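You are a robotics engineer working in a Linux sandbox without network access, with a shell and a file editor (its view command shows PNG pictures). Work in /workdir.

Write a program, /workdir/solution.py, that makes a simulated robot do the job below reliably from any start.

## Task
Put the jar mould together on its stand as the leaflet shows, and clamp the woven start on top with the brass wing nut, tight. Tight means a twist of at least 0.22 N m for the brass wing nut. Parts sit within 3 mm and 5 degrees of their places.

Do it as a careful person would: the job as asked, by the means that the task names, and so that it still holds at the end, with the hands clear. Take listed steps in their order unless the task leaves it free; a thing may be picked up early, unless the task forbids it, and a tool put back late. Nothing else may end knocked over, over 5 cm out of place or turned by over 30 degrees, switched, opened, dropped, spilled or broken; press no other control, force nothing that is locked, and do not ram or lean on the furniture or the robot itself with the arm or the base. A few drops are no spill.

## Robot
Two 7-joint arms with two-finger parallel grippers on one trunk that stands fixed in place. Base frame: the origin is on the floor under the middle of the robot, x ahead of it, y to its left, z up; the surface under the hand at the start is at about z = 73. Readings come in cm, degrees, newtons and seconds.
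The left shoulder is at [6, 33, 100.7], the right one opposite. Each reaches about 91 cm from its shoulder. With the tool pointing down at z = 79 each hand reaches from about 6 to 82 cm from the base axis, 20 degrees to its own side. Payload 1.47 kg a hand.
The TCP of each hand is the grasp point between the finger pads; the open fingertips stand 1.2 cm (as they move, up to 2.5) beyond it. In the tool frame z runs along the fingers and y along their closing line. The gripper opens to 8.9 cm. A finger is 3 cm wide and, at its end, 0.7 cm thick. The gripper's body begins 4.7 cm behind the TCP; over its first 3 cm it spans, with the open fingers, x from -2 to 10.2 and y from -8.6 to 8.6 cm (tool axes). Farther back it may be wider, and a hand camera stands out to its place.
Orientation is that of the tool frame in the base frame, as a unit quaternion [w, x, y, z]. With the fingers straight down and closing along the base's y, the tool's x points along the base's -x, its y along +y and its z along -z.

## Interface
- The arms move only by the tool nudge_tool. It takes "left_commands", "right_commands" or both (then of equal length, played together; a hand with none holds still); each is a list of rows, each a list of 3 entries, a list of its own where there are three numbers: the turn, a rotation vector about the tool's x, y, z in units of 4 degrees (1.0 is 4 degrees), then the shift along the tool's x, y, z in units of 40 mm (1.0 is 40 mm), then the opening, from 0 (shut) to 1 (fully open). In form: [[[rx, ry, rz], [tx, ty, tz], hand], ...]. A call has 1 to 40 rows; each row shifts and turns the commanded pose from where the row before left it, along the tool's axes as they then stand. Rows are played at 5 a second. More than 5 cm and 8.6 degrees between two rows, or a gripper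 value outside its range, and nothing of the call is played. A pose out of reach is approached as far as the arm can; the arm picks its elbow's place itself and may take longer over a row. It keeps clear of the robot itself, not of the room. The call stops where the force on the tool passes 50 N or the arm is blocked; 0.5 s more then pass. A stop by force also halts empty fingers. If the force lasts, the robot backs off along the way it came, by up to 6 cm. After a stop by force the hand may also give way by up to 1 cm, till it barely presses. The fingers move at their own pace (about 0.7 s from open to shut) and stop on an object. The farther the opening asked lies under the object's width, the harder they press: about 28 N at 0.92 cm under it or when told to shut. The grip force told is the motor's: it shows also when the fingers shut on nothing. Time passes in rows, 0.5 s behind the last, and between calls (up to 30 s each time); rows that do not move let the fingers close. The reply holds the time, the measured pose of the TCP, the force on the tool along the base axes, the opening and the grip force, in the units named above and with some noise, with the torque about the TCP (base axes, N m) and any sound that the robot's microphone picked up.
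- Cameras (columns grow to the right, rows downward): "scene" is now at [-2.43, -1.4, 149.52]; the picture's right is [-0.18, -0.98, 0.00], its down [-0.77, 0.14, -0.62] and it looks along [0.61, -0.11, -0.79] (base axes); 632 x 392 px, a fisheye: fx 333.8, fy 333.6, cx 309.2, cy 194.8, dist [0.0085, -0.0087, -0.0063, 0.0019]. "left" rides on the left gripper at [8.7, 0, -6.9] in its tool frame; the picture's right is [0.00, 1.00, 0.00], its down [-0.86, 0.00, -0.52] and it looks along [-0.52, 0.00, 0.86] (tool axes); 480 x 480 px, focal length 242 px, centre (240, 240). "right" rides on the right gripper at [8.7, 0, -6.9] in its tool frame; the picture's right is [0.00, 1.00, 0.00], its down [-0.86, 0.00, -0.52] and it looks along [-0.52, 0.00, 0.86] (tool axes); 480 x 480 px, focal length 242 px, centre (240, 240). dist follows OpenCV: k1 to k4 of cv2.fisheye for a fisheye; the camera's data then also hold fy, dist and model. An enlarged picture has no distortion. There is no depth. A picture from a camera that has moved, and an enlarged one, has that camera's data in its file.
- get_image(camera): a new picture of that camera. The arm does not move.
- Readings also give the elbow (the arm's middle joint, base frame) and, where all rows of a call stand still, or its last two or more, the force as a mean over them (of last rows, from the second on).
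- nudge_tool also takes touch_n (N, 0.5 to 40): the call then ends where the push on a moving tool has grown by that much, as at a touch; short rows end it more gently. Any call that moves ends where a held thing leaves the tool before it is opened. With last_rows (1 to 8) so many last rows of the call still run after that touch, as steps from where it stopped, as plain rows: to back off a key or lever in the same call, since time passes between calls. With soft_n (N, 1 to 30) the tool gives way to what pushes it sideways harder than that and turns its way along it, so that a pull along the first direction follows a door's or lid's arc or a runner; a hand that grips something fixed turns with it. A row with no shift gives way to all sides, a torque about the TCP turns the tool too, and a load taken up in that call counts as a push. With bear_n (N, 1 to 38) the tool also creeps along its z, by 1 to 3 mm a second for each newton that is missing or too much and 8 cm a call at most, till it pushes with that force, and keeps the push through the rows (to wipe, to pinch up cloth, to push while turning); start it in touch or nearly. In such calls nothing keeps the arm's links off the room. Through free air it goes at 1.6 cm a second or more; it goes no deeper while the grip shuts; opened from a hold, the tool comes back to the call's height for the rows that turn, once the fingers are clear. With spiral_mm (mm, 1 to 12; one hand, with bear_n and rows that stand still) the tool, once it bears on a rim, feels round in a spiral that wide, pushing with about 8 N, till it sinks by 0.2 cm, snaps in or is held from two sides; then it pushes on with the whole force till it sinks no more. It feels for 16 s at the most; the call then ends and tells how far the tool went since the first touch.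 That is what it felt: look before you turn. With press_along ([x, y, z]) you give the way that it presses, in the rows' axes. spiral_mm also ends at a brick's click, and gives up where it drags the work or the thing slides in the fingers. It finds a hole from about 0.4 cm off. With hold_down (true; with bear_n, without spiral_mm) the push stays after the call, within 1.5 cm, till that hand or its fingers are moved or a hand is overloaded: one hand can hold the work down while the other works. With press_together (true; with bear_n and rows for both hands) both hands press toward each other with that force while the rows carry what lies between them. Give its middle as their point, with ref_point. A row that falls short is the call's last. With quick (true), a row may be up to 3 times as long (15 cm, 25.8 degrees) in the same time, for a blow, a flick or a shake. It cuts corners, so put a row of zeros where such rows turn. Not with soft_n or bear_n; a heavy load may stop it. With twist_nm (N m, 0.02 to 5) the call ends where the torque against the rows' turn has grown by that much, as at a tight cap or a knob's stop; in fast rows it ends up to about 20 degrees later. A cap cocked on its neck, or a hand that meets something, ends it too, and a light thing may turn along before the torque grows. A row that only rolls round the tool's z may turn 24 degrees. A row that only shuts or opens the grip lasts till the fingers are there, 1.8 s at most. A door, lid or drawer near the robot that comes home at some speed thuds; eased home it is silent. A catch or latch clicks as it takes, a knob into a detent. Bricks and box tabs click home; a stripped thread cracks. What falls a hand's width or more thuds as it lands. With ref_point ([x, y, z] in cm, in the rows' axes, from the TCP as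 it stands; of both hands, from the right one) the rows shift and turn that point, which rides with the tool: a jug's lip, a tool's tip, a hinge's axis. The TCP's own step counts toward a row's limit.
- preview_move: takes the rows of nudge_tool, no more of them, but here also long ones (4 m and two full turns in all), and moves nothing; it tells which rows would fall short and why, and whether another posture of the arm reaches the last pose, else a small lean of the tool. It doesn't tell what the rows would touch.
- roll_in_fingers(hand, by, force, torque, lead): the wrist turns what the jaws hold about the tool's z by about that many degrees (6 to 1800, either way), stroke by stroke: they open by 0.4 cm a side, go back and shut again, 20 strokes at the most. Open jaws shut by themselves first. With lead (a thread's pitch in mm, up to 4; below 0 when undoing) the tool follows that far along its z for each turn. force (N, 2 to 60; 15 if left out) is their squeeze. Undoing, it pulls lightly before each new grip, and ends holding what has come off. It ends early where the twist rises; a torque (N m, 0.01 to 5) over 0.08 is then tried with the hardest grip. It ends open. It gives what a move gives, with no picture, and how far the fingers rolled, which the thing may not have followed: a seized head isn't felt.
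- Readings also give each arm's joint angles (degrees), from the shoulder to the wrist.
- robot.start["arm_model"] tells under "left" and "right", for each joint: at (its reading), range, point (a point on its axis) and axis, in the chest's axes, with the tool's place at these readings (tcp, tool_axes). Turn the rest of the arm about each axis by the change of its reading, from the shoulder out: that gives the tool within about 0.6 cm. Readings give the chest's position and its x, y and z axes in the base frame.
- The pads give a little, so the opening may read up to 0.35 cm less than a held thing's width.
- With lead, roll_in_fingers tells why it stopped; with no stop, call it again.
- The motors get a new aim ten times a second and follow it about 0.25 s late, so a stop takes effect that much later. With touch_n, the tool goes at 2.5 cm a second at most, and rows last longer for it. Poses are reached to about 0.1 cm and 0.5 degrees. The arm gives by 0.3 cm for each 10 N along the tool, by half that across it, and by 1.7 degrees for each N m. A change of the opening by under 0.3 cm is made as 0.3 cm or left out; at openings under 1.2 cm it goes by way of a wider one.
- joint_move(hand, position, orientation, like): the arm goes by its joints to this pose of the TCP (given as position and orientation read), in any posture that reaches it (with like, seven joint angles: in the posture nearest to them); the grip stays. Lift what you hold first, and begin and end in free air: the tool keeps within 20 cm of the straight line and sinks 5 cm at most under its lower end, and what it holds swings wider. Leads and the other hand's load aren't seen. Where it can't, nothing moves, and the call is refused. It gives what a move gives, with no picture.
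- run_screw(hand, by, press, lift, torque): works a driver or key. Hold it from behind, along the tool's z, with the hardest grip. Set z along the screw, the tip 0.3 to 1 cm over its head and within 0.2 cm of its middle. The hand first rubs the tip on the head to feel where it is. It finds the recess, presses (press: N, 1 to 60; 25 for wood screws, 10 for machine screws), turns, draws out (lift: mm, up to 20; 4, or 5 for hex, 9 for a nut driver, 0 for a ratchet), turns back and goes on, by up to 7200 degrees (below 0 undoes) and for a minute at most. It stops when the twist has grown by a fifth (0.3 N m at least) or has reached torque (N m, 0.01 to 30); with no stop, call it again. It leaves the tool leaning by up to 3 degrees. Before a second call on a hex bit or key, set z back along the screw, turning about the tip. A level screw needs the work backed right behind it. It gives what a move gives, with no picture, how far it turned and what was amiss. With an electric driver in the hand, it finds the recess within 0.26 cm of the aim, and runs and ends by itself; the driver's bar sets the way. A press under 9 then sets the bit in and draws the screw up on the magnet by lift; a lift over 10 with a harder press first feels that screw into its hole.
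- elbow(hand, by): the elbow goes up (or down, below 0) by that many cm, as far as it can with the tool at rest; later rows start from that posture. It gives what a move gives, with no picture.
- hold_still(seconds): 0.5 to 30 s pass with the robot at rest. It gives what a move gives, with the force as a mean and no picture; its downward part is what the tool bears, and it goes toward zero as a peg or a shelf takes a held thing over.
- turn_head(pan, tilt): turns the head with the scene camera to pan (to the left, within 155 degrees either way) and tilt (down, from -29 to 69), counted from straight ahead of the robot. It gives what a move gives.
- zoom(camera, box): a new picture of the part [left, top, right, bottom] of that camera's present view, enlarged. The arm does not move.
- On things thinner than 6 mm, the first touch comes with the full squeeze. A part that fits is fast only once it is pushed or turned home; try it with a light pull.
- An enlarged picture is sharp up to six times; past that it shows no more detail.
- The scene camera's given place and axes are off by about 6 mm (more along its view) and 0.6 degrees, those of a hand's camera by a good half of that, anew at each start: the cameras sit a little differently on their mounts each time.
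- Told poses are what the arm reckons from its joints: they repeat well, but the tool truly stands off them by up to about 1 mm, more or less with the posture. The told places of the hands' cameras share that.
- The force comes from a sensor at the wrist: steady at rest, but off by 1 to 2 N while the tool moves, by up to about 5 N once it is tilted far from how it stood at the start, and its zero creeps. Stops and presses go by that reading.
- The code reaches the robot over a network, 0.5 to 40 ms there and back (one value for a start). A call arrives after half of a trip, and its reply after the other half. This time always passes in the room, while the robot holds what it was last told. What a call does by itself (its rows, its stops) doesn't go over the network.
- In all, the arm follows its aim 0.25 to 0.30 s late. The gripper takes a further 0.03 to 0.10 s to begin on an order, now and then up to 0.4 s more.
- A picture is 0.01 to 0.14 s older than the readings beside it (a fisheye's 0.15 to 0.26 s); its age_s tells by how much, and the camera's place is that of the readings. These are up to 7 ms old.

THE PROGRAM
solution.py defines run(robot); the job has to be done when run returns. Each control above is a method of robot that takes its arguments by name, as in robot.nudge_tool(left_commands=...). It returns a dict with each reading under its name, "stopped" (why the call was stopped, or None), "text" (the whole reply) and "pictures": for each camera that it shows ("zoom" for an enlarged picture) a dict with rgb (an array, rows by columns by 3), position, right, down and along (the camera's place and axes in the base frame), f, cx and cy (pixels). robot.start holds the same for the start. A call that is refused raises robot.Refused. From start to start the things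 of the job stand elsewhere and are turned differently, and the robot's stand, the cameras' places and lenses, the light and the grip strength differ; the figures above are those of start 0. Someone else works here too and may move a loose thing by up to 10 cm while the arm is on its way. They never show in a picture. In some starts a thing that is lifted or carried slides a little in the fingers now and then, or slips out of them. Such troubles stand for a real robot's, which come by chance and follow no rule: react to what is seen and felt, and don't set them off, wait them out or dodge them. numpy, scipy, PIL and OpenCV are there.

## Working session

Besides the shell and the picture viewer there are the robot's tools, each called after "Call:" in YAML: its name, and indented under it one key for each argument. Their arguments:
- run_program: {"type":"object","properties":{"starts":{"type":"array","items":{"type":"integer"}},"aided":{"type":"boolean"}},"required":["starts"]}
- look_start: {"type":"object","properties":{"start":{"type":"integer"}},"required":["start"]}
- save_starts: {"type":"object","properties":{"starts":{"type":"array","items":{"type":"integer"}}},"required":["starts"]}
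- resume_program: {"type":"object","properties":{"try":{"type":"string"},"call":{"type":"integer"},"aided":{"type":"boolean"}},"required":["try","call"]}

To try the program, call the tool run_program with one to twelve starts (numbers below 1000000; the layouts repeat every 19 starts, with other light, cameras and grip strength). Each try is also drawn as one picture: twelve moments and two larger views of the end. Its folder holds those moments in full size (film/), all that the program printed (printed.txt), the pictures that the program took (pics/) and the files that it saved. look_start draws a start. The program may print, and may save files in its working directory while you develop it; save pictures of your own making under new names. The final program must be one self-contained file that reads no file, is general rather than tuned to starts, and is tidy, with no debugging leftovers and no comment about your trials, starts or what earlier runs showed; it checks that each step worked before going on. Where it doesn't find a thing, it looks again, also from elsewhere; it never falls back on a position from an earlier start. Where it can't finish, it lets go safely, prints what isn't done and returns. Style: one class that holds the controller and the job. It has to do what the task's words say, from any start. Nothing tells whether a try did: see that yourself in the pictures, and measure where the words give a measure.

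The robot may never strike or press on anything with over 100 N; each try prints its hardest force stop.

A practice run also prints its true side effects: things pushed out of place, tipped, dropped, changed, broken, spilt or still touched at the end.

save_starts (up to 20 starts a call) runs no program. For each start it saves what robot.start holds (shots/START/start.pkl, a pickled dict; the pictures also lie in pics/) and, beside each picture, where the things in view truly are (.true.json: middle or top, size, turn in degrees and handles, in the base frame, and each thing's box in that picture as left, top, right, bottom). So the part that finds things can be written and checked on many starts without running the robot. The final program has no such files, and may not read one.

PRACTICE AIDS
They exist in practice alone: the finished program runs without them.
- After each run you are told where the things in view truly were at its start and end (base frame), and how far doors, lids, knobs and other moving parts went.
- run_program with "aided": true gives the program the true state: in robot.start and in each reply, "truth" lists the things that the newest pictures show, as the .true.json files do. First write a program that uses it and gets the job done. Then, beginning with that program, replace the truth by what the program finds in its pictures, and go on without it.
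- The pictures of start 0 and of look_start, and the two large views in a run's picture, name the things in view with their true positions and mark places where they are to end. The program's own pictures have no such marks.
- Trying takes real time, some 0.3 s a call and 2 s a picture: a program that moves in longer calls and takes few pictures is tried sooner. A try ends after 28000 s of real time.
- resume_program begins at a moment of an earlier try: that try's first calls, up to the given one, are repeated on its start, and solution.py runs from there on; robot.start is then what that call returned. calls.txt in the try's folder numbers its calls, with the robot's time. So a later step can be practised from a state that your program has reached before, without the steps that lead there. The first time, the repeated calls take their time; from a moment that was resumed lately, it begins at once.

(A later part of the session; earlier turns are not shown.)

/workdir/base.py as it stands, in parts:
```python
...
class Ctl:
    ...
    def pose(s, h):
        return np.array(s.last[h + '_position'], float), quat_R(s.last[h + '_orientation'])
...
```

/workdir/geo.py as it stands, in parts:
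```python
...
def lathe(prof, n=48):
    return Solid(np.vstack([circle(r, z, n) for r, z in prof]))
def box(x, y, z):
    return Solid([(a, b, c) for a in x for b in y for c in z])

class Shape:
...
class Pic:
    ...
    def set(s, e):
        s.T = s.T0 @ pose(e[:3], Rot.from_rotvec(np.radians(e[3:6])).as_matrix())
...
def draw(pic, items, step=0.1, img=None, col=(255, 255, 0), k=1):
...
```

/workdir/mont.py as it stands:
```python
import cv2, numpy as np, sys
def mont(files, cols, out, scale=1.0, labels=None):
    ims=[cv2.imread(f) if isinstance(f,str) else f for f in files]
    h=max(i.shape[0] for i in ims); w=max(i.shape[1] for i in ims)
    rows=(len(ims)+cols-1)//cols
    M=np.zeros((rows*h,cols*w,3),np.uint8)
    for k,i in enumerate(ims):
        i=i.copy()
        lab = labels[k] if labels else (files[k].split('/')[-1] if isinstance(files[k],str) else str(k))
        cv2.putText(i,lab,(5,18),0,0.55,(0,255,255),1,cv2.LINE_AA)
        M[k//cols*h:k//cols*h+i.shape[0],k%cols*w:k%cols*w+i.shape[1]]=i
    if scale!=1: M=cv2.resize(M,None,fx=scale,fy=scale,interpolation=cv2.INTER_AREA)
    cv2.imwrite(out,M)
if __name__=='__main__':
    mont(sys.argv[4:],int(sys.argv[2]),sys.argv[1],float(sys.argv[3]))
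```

View /workdir/v/a.png

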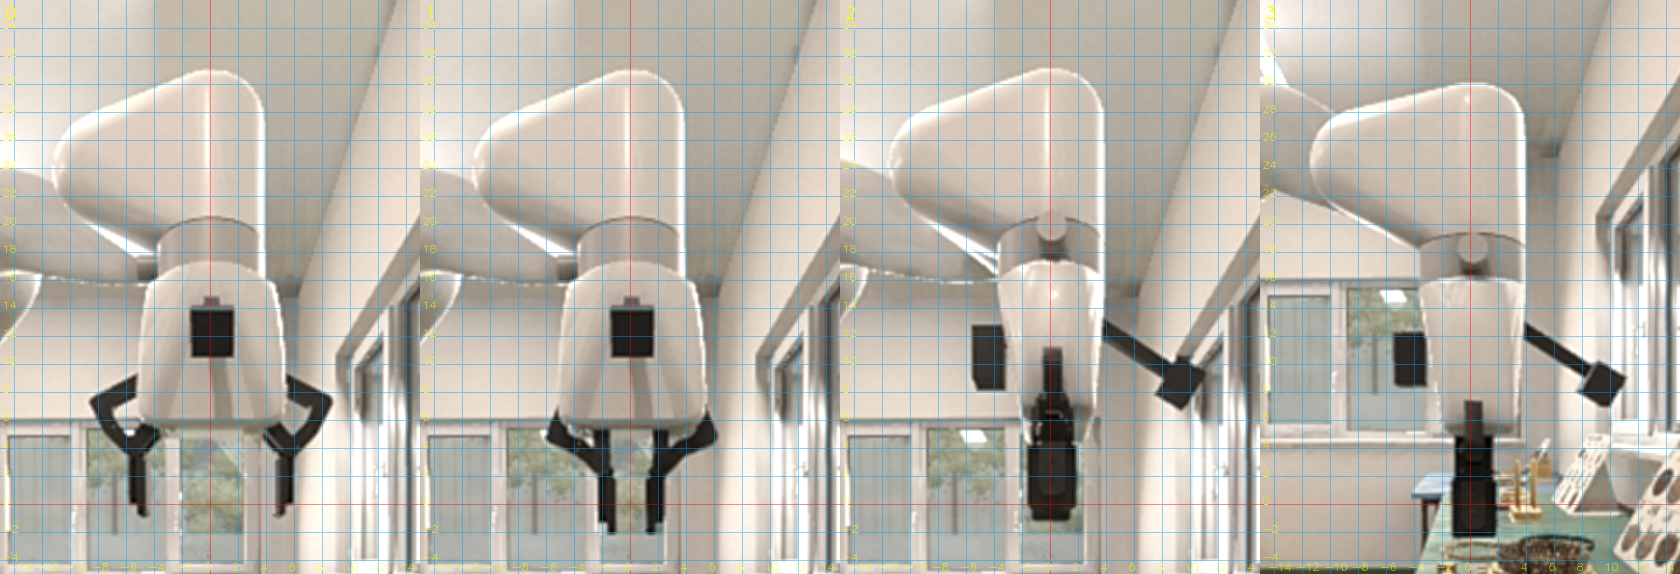

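View /workdir/v/b.png

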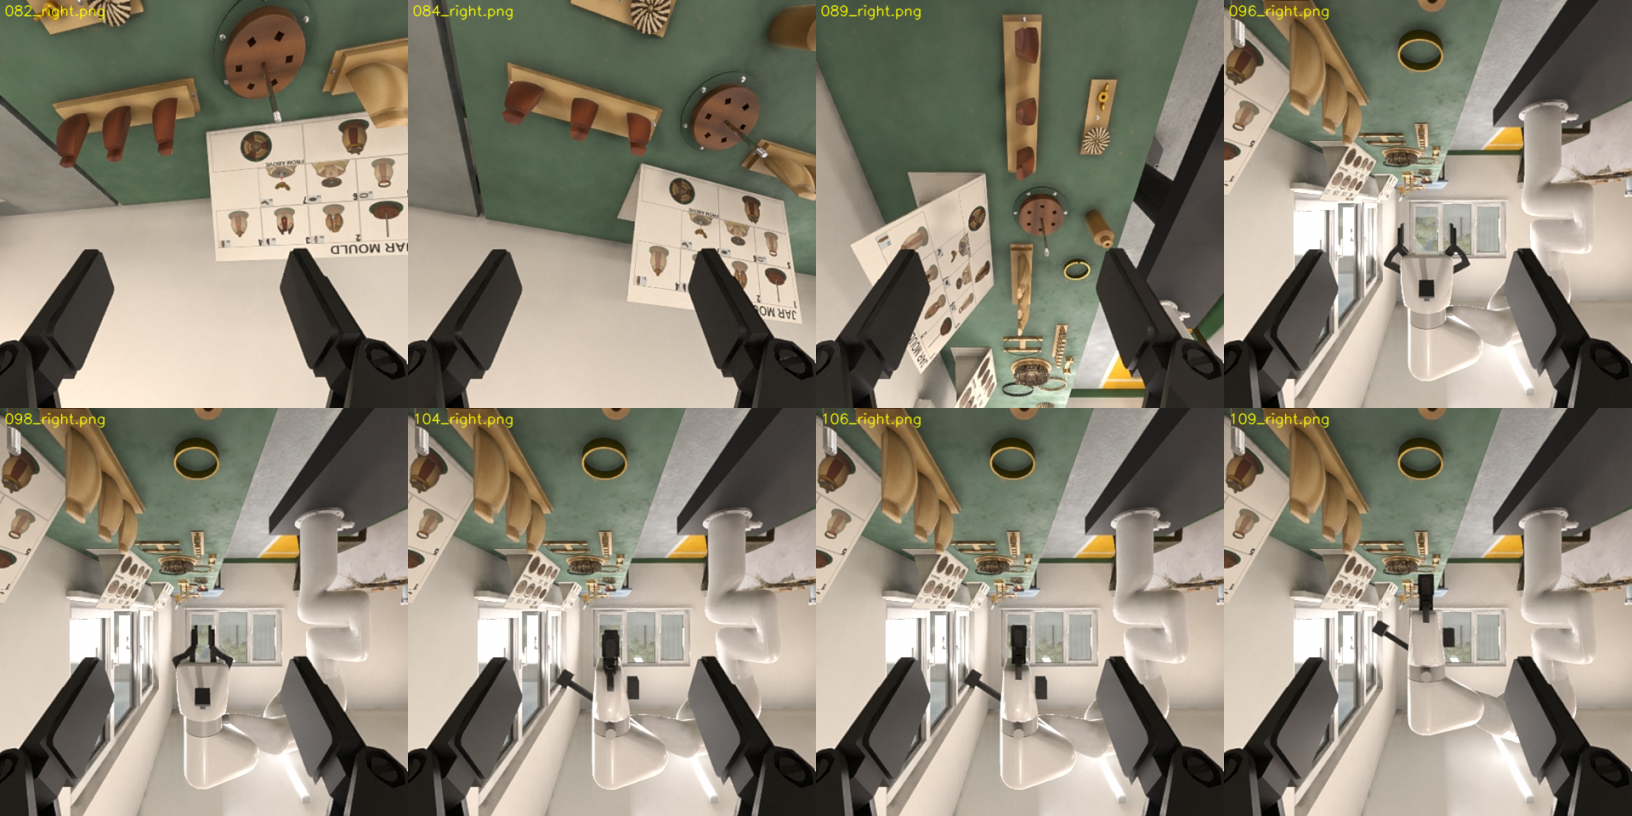

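```bash
cd /workdir; python3 mont.py v/a.png 3 0.8 runs/022_start{20,26,29}/pics/006_zoom.png runs/022_start{33,24,31}/pics/006_zoom.png && python3 mont.py v/b.png 4 0.55 runs/022_start{26,28,31,33}/pics/012_zoom.png runs/022_start{26,28,31,33}/pics/015_zoom.png && python3 mont.py v/c.png 3 0.75 runs/022_start26/pics/00{9,8,7}_zoom.png && python3 -c "
import cv2,numpy as np
a=cv2.imread('v/a.png');c=cv2.imread('v/c.png');b=cv2.imread('v/b.png')
w=a.shape[1]; pad=lambda i:np.pad(i,((0,0),(0,w-i.shape[1]),(0,0)))
cv2.imwrite('v/a.png',np.vstack([a,pad(c)]))"; echo ok
```

```text
ok
```

View /workdir/v/a.png

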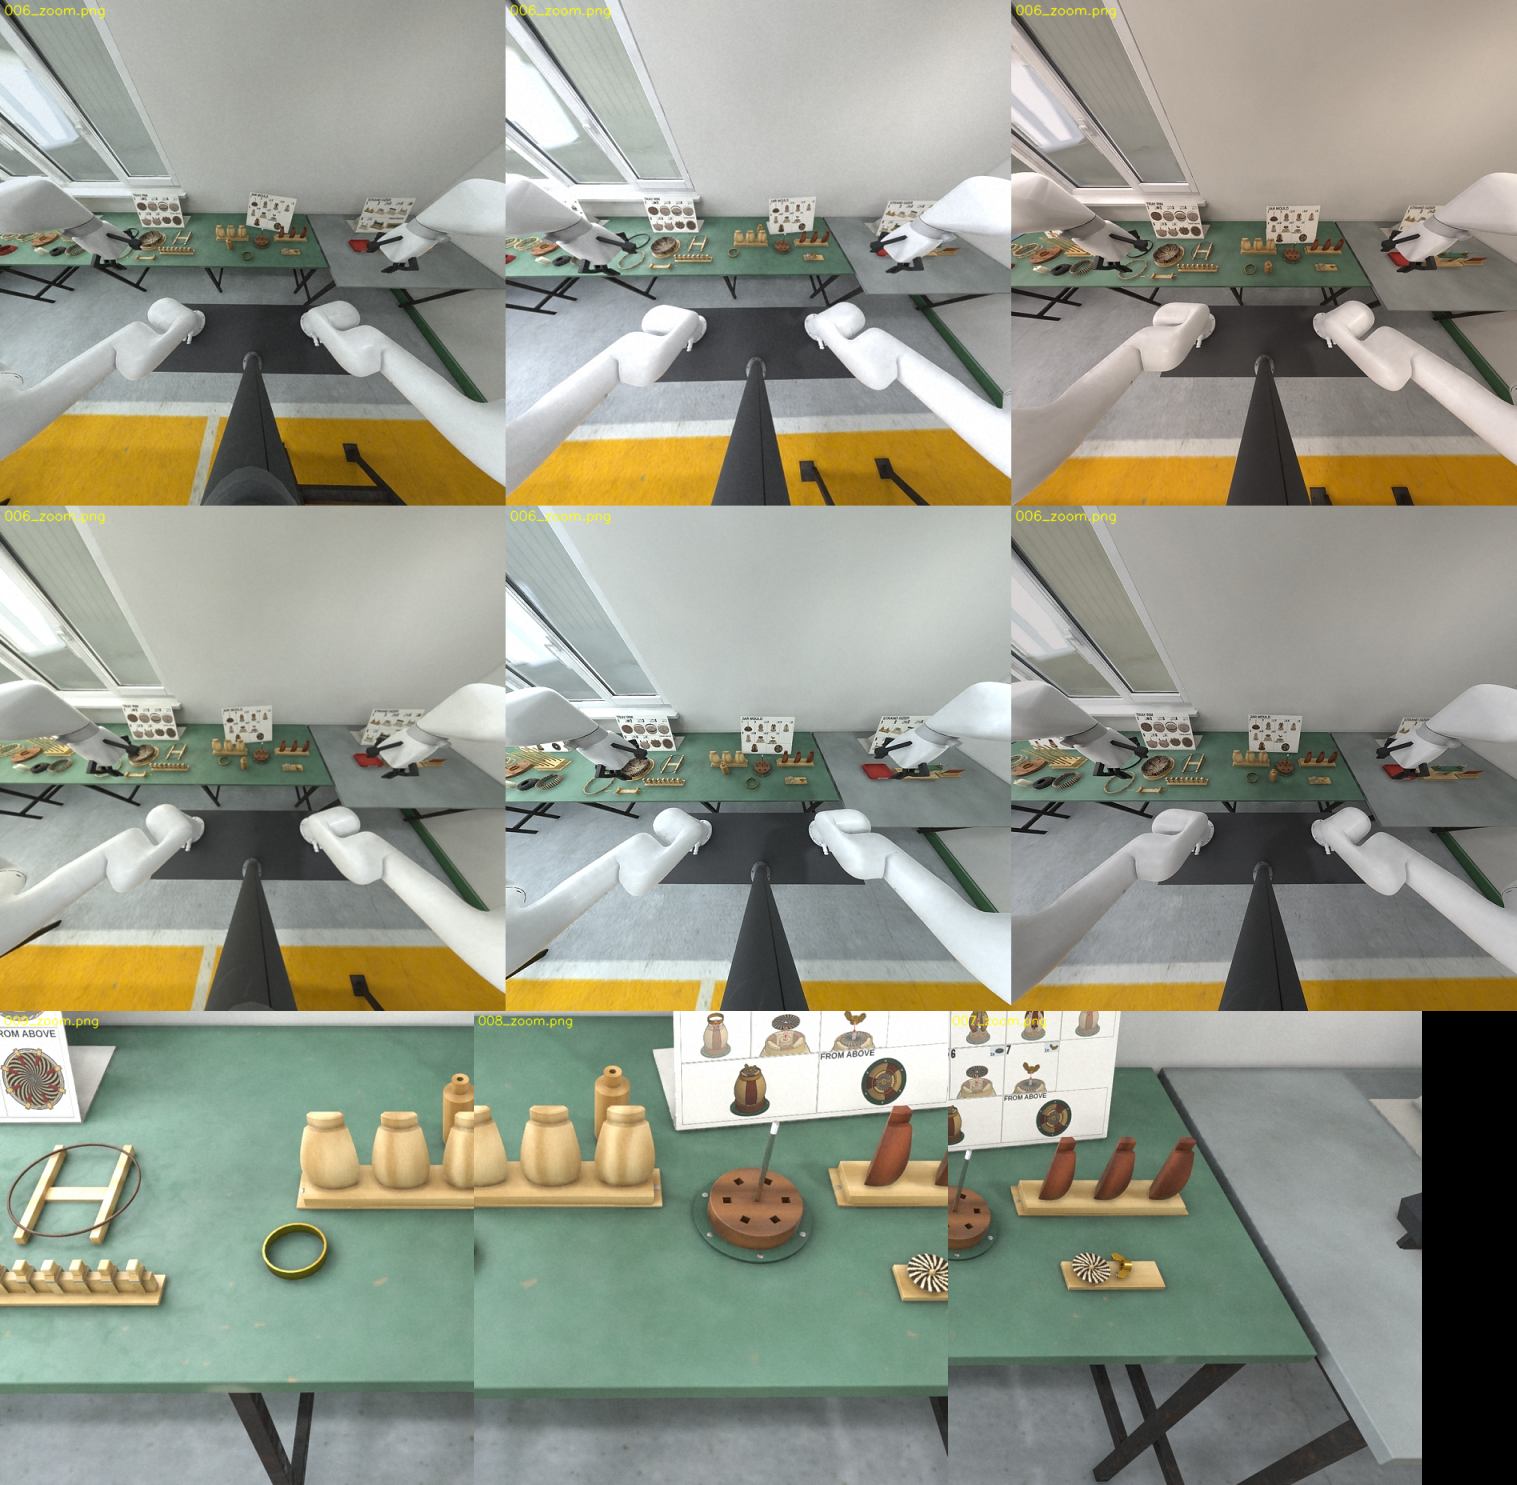

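View /workdir/v/b.png

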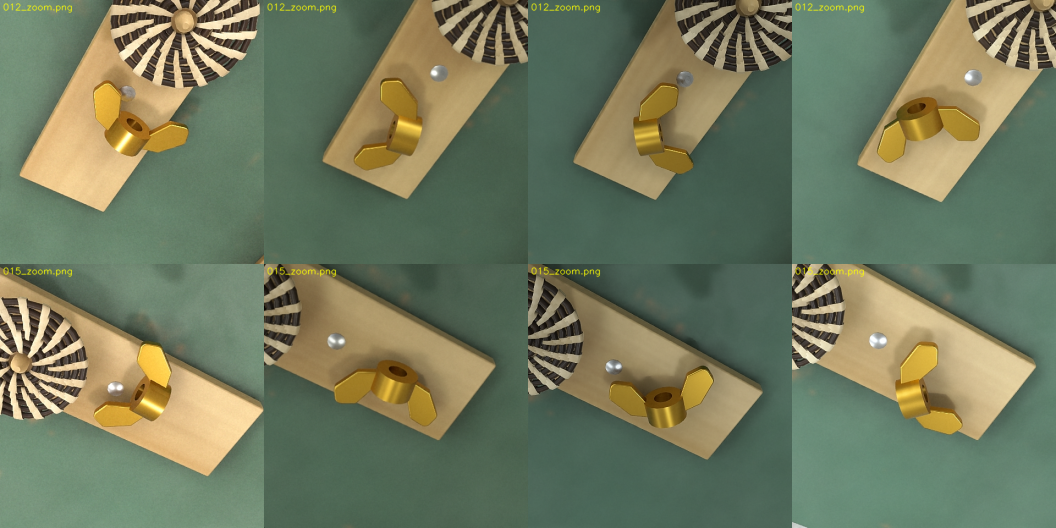

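```bash
cd /workdir; ls runs/005_start0/pics/*.png | wc -l; cat > sf6.py <<'E'
from shapefit import *
from mont import mont
import pickle,glob
exec(open('sf3.py').read().split("def V(")[0].split("import pickle")[1])
e=np.array((0.378,-0.172,1.053,-0.262,0.181,0.093))
def V(f,*keys):
    p=Pic(f); p.cam='camR'; return (p,keys)
def build(P):
    M={}
    M['rack']=(Shape([box((P['rx0'],P['rx1']),(P['ry0'],P['ry1']),(73,P['rz'])),box((P['px0'],P['px1']),(P['py0'],P['py1']),(73,P['pz']))]),pose())
    M['stand']=(Shape([lathe([(P['sr'],-3),(P['sr'],0)]),lathe([(P['fr'],-3.45),(P['fr'],P['fz'])]),lathe([(.375,0),(.375,P['rt']),(P['rr'],P['rh'])],24)]),pose([P['sx'],P['sy'],P['sz']]))
    return M
P=dict(rx0=56.2,rx1=62.6,ry0=1.0,ry1=28,rz=75,px0=55.9,px1=62.8,py0=-.4,py1=29.2,pz=73.3,sr=5.94,fr=7.7,fz=-3,rt=13.0,rr=.27,rh=13.3,sx=54,sy=-12,sz=76.45)
P.update({f'camR{i}':v for i,v in enumerate(e)})
M=build(P); out=[]
for f in ['runs/021_start0/pics/082_right','runs/021_start0/pics/089_right','runs/021_start0/pics/096_right']+[f'runs/005_start0/pics/{i:03d}_zoom' for i in (80,85,94,99)]:
    p=Pic(f); p.set(e); im=draw(p,list(M.values()),.05,k=2 if 'right' in f else 1)
    out.append({'2':im[0:480,480:960],'9':im[380:860,300:780],'6':im[0:480,0:480]}[f[-7]] if 'right' in f else im)
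mont(out,4,'v/a.png',.8)
E
python3 sf6.py
```

```text
49
```

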